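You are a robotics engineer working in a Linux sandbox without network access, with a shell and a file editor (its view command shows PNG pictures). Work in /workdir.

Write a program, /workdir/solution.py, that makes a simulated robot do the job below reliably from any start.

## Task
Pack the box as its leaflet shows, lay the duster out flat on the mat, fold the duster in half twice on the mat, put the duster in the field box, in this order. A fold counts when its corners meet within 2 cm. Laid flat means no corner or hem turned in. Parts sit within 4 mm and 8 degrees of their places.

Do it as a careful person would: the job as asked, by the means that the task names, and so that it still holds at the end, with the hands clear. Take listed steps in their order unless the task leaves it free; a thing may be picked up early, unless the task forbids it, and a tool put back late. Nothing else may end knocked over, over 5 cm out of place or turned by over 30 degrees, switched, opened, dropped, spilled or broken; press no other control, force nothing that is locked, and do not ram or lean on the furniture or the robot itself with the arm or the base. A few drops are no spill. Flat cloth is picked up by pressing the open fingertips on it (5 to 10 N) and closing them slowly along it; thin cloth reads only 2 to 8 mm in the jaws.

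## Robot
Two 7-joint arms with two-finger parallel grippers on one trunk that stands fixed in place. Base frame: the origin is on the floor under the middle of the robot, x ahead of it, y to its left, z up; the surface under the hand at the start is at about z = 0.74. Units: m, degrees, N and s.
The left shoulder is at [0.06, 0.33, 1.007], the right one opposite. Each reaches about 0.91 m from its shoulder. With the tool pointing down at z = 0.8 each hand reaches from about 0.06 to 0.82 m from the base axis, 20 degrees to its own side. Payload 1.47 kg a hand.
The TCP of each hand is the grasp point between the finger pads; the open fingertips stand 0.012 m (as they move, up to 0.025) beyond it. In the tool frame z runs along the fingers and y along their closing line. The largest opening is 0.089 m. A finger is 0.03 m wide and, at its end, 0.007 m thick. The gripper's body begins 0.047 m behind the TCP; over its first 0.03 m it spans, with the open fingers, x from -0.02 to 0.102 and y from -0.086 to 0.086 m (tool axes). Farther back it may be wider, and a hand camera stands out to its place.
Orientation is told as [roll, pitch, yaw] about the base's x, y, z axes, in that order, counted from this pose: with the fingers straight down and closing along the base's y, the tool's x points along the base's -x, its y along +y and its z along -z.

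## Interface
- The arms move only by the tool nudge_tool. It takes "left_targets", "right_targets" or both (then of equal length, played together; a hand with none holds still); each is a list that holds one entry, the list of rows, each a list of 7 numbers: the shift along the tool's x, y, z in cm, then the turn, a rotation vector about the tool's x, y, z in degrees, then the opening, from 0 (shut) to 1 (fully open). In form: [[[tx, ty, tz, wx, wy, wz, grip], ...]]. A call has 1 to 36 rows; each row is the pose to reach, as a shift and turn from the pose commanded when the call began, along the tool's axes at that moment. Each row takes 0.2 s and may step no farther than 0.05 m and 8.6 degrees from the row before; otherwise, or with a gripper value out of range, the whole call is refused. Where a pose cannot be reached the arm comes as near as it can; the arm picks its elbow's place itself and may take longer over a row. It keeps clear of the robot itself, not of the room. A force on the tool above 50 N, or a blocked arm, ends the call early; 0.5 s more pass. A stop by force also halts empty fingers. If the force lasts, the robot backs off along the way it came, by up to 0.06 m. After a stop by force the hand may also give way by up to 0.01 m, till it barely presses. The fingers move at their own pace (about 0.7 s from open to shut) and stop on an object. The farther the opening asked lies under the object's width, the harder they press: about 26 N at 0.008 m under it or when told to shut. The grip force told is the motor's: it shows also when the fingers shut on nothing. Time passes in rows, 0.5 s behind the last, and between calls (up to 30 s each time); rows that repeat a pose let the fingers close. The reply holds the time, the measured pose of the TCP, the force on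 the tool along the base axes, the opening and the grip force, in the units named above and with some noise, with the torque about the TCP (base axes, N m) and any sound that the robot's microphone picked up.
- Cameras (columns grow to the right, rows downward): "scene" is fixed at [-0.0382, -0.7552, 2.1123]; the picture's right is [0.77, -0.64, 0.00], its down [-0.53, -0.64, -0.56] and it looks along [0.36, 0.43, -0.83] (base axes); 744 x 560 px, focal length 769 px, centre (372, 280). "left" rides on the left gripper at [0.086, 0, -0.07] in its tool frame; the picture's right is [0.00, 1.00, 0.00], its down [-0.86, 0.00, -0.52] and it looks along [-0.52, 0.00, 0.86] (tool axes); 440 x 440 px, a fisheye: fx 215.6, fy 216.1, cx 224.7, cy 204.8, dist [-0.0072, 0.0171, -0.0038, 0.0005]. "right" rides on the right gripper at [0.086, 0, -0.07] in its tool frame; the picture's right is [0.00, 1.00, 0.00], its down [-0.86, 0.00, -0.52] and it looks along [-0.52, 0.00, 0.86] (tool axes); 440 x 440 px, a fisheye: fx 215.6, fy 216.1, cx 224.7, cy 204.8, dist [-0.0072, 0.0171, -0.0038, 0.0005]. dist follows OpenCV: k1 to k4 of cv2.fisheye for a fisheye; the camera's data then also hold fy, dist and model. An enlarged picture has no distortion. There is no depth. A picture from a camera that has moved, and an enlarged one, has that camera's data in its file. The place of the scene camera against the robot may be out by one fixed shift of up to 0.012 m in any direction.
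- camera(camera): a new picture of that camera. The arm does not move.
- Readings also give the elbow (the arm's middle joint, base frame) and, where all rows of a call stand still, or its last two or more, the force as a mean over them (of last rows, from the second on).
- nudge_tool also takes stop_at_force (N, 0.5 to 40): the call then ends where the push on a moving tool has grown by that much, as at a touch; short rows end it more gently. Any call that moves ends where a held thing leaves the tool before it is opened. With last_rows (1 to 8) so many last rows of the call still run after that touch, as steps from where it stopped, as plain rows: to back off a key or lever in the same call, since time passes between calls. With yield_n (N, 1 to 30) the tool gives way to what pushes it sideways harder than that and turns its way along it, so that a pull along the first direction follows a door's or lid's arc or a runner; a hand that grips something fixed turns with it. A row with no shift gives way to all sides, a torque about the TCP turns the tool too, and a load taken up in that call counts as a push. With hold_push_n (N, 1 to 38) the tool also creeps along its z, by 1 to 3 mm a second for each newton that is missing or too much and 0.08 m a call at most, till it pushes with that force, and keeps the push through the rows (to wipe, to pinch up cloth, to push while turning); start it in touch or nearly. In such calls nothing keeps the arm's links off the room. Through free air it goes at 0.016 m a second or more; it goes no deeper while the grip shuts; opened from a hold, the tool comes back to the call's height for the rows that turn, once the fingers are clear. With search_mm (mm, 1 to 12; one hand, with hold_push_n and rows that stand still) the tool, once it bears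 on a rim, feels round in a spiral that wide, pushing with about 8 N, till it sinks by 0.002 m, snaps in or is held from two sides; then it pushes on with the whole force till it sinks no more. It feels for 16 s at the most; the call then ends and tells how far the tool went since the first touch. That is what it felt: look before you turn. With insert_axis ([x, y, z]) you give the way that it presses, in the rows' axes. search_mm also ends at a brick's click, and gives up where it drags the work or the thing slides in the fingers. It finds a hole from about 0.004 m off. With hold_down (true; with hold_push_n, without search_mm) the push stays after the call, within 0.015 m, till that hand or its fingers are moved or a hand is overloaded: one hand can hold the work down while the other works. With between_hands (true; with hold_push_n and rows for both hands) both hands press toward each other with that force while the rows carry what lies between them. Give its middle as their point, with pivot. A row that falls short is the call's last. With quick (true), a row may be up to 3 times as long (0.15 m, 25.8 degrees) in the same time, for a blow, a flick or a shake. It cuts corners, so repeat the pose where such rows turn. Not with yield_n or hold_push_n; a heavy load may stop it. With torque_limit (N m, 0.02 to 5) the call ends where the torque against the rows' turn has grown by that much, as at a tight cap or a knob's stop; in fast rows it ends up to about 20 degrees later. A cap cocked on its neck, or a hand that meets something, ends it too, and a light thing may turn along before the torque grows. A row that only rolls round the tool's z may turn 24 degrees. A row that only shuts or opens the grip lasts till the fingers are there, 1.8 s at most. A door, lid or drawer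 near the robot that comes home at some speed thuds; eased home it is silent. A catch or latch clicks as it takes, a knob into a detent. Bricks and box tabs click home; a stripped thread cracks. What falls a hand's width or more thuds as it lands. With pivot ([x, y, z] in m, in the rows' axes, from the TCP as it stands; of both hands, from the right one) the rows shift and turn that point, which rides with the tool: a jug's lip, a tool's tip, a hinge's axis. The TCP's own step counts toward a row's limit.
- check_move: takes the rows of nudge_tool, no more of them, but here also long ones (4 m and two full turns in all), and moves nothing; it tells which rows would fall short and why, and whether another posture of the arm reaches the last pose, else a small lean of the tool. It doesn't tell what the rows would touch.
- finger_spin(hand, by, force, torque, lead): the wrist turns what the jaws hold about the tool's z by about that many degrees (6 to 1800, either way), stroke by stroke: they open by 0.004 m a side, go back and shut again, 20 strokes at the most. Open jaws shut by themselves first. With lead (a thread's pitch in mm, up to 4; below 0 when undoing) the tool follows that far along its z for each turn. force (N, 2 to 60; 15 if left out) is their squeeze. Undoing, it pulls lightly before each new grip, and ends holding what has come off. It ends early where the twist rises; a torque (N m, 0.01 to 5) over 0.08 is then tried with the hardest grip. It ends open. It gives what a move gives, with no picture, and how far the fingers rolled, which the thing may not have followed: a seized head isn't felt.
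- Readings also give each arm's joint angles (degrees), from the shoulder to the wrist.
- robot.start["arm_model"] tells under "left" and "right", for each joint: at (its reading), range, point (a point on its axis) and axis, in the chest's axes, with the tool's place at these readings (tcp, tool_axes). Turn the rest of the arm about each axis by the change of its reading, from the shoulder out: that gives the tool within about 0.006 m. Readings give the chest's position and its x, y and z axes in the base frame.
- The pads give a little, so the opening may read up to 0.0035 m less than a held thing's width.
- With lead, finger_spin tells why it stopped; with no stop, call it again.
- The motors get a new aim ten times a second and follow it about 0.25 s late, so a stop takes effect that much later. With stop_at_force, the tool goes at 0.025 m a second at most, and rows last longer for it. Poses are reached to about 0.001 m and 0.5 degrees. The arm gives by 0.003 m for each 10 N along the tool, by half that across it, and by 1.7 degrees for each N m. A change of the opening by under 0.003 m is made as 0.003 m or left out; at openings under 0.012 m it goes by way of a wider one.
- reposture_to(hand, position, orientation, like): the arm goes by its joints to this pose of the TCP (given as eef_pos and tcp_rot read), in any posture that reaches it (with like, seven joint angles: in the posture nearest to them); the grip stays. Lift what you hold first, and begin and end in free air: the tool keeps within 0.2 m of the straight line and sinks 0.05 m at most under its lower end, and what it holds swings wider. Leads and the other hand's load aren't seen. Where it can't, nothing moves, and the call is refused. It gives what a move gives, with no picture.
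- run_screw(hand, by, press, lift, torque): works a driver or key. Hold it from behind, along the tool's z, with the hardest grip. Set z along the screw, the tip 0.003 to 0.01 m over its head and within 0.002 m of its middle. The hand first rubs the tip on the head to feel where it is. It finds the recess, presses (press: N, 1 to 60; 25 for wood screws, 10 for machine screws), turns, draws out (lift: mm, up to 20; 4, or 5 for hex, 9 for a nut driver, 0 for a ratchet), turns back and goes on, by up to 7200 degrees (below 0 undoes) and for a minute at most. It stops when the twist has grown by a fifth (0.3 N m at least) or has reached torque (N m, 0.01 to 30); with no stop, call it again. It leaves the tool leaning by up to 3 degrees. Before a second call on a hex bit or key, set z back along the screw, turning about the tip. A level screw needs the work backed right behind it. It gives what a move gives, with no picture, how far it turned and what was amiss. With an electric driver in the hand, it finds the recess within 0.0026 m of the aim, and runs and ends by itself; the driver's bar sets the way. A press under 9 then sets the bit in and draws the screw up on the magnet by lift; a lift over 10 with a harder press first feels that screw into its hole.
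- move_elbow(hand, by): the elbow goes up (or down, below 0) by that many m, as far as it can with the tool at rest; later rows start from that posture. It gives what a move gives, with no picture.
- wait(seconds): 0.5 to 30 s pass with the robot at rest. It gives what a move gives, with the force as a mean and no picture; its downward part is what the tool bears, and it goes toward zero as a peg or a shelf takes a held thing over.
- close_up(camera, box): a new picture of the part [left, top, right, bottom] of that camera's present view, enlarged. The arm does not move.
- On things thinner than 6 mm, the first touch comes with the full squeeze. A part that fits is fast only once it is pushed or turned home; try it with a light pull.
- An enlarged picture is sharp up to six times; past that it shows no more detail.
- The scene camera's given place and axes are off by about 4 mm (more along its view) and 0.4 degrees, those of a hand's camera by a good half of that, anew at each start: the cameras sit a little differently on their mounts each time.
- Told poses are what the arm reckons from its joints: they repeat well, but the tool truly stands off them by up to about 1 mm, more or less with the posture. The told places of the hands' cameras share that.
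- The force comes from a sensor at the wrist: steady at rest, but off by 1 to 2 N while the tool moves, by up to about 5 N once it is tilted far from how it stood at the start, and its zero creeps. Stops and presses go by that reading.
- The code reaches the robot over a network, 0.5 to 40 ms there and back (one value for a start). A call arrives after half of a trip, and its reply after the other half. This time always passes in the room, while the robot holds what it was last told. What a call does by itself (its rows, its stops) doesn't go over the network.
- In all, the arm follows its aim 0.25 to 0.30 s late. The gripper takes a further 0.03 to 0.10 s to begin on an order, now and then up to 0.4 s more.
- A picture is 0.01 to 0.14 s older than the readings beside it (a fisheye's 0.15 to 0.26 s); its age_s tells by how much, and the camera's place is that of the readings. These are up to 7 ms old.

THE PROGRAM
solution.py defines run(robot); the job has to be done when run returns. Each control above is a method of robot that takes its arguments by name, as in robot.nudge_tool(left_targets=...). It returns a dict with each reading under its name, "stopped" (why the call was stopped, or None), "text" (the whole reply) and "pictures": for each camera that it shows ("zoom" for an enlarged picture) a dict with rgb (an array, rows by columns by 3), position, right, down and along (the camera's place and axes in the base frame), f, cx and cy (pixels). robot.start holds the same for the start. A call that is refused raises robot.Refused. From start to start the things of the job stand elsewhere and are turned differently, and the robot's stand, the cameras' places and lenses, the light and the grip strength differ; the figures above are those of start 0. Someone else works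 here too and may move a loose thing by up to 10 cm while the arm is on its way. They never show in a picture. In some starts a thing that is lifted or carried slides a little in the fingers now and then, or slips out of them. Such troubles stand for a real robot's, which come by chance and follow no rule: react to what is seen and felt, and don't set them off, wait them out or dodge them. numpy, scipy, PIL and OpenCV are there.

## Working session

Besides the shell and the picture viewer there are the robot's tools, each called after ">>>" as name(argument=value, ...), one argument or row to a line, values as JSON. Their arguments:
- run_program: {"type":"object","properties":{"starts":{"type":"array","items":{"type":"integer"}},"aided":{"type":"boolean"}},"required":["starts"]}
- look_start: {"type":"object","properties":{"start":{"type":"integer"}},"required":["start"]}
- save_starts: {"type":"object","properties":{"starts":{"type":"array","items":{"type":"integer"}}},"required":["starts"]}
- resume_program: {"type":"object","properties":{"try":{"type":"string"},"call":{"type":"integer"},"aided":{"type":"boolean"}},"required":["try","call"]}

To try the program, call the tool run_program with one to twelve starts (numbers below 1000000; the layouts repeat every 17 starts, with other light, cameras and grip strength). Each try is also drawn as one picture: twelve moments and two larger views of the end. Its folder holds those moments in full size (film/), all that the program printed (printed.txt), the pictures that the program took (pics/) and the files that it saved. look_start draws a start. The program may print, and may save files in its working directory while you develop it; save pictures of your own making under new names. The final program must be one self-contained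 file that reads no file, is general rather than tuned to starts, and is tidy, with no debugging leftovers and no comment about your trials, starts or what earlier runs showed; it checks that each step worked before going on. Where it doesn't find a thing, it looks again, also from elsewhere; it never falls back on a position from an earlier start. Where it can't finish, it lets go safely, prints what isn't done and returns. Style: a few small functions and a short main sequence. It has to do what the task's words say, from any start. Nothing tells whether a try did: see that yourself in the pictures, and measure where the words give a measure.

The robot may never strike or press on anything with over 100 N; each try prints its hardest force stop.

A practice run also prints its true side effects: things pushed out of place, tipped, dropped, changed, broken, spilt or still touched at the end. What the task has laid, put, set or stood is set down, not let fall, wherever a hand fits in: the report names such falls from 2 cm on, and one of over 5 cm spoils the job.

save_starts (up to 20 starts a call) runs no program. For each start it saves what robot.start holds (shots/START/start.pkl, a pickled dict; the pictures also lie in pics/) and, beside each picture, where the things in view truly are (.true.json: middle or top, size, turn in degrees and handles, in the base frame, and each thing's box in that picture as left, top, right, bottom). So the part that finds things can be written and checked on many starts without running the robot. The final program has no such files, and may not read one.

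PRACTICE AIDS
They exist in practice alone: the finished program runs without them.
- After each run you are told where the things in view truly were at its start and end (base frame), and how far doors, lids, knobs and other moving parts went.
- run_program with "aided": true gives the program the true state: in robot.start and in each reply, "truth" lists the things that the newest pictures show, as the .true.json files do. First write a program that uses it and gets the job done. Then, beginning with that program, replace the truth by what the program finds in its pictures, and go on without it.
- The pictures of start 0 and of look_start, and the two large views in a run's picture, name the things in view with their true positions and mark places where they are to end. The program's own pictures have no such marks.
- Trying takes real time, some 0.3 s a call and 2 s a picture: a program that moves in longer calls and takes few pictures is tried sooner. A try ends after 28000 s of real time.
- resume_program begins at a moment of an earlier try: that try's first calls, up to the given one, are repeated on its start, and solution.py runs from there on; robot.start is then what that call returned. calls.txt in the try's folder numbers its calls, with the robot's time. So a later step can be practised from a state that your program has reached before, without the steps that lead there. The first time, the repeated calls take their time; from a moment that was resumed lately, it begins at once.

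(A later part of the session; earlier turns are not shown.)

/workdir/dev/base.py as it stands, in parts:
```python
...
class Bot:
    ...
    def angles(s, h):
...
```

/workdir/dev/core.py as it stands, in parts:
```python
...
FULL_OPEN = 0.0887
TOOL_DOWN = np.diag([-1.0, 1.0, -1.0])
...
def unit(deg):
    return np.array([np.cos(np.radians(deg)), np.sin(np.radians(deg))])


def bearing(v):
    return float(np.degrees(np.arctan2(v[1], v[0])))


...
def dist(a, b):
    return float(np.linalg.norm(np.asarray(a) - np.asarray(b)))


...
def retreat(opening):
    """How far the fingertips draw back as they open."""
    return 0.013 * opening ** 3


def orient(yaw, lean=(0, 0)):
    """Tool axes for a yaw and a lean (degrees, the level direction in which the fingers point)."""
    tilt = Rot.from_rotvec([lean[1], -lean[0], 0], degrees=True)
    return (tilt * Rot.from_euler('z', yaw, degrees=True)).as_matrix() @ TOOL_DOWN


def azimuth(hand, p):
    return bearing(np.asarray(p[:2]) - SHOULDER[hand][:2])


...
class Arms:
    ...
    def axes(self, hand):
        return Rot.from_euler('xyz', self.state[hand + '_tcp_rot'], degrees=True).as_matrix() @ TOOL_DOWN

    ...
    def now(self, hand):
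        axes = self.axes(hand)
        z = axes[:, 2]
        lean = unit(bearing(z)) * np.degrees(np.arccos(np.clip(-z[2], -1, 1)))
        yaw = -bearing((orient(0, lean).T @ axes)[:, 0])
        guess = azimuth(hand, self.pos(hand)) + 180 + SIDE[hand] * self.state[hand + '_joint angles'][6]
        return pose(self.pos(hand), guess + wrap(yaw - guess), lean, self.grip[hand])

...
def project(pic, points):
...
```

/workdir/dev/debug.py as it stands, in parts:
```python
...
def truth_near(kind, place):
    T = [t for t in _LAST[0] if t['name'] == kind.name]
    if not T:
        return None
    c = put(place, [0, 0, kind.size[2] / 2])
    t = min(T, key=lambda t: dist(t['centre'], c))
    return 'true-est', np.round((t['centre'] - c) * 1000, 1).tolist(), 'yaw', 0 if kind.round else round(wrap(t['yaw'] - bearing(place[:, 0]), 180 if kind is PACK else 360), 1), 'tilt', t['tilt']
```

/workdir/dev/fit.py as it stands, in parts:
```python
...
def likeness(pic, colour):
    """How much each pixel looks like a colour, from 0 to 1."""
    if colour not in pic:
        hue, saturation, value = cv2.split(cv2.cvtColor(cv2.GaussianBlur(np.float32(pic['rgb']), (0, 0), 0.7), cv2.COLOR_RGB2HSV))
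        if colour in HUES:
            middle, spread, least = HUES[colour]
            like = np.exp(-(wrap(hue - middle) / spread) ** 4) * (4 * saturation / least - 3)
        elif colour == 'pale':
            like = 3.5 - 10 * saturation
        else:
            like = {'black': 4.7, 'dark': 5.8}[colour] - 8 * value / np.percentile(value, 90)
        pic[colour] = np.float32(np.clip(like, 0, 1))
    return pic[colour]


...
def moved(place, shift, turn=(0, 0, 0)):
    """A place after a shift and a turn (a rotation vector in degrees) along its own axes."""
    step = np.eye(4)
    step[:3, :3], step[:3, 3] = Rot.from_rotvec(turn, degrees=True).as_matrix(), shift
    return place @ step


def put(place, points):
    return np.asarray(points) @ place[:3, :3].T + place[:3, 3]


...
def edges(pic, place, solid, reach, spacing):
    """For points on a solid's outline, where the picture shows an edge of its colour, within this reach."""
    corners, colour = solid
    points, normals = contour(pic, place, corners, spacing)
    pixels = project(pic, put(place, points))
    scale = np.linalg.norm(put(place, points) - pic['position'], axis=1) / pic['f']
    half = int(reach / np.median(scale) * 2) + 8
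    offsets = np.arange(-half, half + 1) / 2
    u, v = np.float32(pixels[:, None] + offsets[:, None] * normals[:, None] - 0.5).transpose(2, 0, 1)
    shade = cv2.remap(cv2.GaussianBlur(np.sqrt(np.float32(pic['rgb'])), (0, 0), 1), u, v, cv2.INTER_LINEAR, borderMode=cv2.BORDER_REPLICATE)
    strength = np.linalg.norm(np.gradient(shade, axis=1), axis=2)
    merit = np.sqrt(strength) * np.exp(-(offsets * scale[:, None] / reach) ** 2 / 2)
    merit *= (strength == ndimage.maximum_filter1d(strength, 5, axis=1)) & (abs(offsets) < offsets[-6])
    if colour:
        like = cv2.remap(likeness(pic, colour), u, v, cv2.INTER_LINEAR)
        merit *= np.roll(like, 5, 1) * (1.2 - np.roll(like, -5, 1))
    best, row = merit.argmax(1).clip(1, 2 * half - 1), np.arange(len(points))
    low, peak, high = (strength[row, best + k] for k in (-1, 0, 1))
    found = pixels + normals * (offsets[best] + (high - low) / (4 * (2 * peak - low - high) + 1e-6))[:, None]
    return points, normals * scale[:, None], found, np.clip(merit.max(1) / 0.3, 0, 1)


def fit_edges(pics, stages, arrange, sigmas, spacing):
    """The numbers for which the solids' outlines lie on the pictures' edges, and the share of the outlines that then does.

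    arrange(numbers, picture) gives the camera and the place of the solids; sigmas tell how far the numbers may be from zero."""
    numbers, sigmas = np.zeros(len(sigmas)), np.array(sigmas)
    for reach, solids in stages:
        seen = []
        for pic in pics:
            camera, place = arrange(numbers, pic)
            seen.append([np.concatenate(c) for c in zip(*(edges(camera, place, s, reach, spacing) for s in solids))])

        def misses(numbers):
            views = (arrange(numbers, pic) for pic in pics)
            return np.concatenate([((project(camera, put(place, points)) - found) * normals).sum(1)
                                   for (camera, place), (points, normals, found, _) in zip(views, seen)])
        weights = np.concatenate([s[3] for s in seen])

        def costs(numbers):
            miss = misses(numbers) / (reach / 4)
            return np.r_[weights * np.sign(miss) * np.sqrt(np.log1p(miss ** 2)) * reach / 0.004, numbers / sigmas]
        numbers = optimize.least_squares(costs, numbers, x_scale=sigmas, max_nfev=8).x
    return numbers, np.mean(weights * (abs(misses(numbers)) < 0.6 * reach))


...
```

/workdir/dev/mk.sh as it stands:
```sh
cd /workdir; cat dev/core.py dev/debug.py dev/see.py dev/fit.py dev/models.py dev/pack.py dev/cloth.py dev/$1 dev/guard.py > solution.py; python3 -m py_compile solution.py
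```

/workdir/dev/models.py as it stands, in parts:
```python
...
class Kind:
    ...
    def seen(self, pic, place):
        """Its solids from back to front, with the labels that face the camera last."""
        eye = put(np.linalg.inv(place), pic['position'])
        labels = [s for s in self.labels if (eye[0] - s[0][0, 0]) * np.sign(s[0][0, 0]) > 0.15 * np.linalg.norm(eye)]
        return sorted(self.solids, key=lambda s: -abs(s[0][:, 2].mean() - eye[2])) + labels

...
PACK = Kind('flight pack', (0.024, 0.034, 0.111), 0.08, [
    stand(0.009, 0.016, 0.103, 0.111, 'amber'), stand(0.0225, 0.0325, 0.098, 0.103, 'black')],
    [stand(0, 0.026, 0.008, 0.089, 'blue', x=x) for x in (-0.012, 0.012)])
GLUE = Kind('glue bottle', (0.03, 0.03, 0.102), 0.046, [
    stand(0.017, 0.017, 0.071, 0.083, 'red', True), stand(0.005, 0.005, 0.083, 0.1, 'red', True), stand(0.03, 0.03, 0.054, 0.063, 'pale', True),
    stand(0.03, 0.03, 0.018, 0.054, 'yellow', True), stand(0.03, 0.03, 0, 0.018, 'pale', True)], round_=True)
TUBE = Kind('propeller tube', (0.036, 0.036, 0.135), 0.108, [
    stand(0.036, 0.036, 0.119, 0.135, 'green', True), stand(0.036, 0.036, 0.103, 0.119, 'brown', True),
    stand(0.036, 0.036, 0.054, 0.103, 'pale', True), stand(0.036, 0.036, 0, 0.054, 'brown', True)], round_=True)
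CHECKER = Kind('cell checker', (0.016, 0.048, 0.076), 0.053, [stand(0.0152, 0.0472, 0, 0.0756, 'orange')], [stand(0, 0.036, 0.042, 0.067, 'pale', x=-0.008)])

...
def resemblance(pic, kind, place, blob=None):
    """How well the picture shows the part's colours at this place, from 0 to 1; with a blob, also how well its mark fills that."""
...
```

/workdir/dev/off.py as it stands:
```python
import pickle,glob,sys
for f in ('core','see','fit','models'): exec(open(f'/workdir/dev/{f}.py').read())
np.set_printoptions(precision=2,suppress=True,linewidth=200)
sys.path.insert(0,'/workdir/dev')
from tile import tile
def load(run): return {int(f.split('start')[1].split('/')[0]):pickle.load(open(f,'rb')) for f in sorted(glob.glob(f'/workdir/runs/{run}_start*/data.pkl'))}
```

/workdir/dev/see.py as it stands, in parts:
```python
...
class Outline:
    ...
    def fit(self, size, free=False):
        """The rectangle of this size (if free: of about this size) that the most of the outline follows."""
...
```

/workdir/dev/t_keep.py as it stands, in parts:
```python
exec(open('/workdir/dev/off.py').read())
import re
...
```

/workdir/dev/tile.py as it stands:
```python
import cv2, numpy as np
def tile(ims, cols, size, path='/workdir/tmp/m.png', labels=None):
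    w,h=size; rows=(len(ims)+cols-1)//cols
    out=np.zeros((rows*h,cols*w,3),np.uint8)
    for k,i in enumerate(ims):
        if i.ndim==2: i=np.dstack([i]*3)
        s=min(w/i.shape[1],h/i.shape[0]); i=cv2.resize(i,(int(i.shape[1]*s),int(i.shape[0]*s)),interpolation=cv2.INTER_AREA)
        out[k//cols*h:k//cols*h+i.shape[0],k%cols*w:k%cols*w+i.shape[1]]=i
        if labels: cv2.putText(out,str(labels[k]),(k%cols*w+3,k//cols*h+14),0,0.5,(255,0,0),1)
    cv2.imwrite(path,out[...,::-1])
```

View /workdir/tmp/m.png

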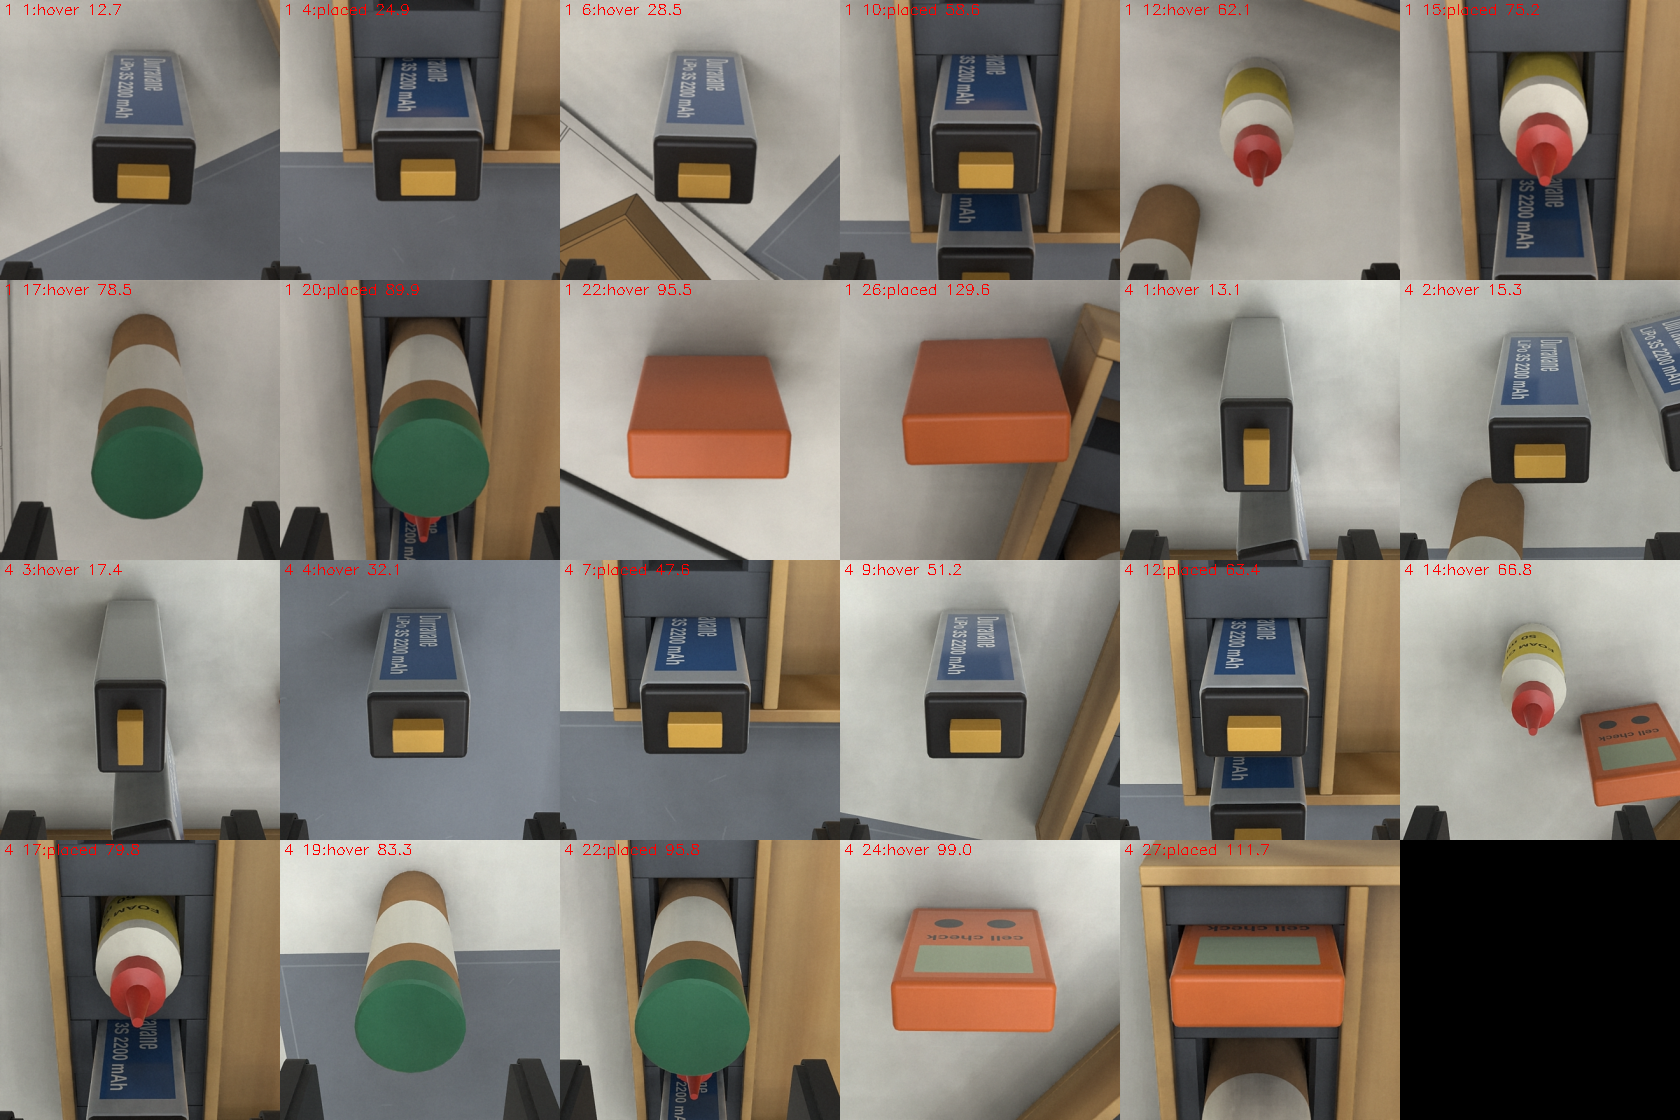

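```bash
cd /workdir; python3 - <<'E'
s=open('dev/core.py').read()
s=s.replace('''def azimuth(''','''def angles(axes):
    """The yaw and the lean of these tool axes."""
    z = axes[:, 2]
    lean = unit(bearing(z)) * np.degrees(np.arccos(np.clip(-z[2], -1, 1)))
    return -bearing((orient(0, lean).T @ axes)[:, 0]), lean


def azimuth(''',1)
s=s.replace('''        axes = self.axes(hand)
        z = axes[:, 2]
        lean = unit(bearing(z)) * np.degrees(np.arccos(np.clip(-z[2], -1, 1)))
        yaw = -bearing((orient(0, lean).T @ axes)[:, 0])
''','''        yaw, lean = angles(self.axes(hand))
''')
open('dev/core.py','w').write(s)

s=open('dev/fit.py').read()
s=s.replace('''        elif colour == 'pale':
            like = 3.5 - 10 * saturation
''','''        elif colour in ('pale', 'dull'):
            like = {'pale': 3.5, 'dull': 5}[colour] - 10 * saturation
''')
s=s.replace('''    return points, normals * scale[:, None], found, np.clip(merit.max(1) / 0.3, 0, 1)
''','''    shown = ((pixels > 4) & (pixels < np.array(pic['rgb'].shape[1::-1]) - 4)).all(1)
    return [column[shown] for column in (points, normals * scale[:, None], found, np.clip(merit.max(1) / 0.3, 0, 1))]
''')
s=s.replace("return numbers, np.mean(weights * (abs(misses(numbers)) < 0.6 * reach))","return numbers, weights @ (abs(misses(numbers)) < 0.6 * reach) / (len(weights) + 1)")
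open('dev/fit.py','w').write(s)

s=open('dev/models.py').read()
s=s.replace("0.042, 0.067, 'pale', x=-0.008","0.042, 0.067, 'dull', x=-0.008")
s+='''

def fit_held(pic, kind, place):
    """The true place of a part in the jaws, which may have slid and turned, and how well the picture shows it there."""
    slid = (moved(place, [0, 0, -slide]) for slide in np.arange(0, 0.034, 0.002))
    place = max(slid, key=lambda p: resemblance(pic, kind, p))

    def arrange(numbers, pic):
        return pic, moved(moved(moved(place, [0, 0, kind.hold]), numbers[:3], [0, *numbers[3:]]), [0, 0, -kind.hold])
    stages = [(reach, kind.seen(pic, place)) for reach in (0.004, 0.002, 0.001)]
    numbers, _ = fit_edges([pic], stages, arrange, (0.003, 0.002, 0.003, 2, 1), 0.002)
    place = arrange(numbers, pic)[1]
    return place, resemblance(pic, kind, place)
'''
open('dev/models.py','w').write(s)
E
cat > dev/t_held.py <<'E'
exec(open('/workdir/dev/off.py').read())
D=load(sys.argv[1]); ims=[]
def overlay(pic,kind,place):
    im=pic['rgb'].copy()
    for c,_ in kind.seen(pic,place):
        cv2.polylines(im,[cv2.convexHull(np.int32(16*(project(pic,put(place,c))-0.5)))],True,(255,0,255),1,cv2.LINE_AA,4)
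    return im
for S,d in D.items():
    for i,k in enumerate(d):
        if k['name']!='held': continue
        kind={34:PACK,30:GLUE,36:TUBE,48:CHECKER}[int(round(k['width']*500)*2)]
        H=np.eye(4); H[:3,:3]=k['axes']@TOOL_DOWN; H[:3,3]=k['pos']
        t=min([t for t in k['things'] if t['name']==kind.name],key=lambda t:dist(t['centre'],k['pos']))
        P=moved(H,[0,0,-kind.hold-0.024+retreat(k['width']/FULL_OPEN)-0.0],[0,0,180])
        P2,sc=fit_held(k['pic'],kind,P)
        rel=np.linalg.inv(P)@P2
        print(S,i,kind.name[:6],'rel',rel[:3,3]*1000,Rot.from_matrix(rel[:3,:3]).as_rotvec(degrees=True),'true-est',(t['centre']-put(P2,[0,0,kind.size[2]/2]))*1000,'tilt',t['tilt'],round(sc,2))
        ims.append(overlay(k['pic'],kind,P2))
tile(ims[:12],4,(440,440))
E
python3 dev/t_held.py 057
```

```text
1 3 flight rel [-0.74  0.07  1.87] [-0.   -0.09 -0.2 ] true-est [ 0.16 -0.54 -1.  ] tilt 1 0.92
1 8 flight rel [ 1.09  0.18 -4.26] [-0.   -0.19  0.06] true-est [-0.18  0.12 -0.57] tilt 0 0.93
1 14 glue b rel [-0.12  0.29 -2.02] [-0.    0.99 -0.06] true-est [-0.62  0.77 -1.95] tilt 0 0.94
1 19 propel rel [ 0.45 -0.3  -0.01] [-0.   -0.9  -0.15] true-est [ 0.27 -0.52  0.78] tilt 1 0.94
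1 24 cell c rel [  0.24  -0.91 -17.03] [-0.   -0.11 -0.28] true-est [-0.11  0.3  -0.03] tilt 2 0.99
4 6 flight rel [ 0.18 -0.4  -0.97] [-0.    0.37  0.16] true-est [0.58 0.28 1.04] tilt 0 0.94
4 11 flight rel [-0.2  -0.08 -0.15] [0.   0.51 0.06] true-est [0.38 0.65 0.62] tilt 0 0.94
4 16 glue b rel [-0.81 -0.35  0.74] [-0.    1.35 -0.01] true-est [-0.01  2.62 -1.03] tilt 0 0.93
4 21 propel rel [-0.31 -0.42 -3.09] [-0.   -0.22  0.16] true-est [ 0.11 -0.05  2.48] tilt 0 0.97
4 26 cell c rel [-0.17 -0.35 -3.25] [0.   0.57 0.07] true-est [-0.12  0.44  2.5 ] tilt 0 0.75
6 3 flight rel [-2.06  1.09 -0.44] [-0.    0.49 -0.25] true-est [-0.95 -1.04 -0.09] tilt 1 0.91
6 9 flight rel [-1.75  1.27  0.13] [ 0.    0.51 -0.23] true-est [-1.57 -1.27  0.35] tilt 0 0.93
6 15 glue b rel [-0.19  1.21  1.51] [0.   1.24 0.03] true-est [-0.84  1.22 -1.1 ] tilt 0 0.93
```

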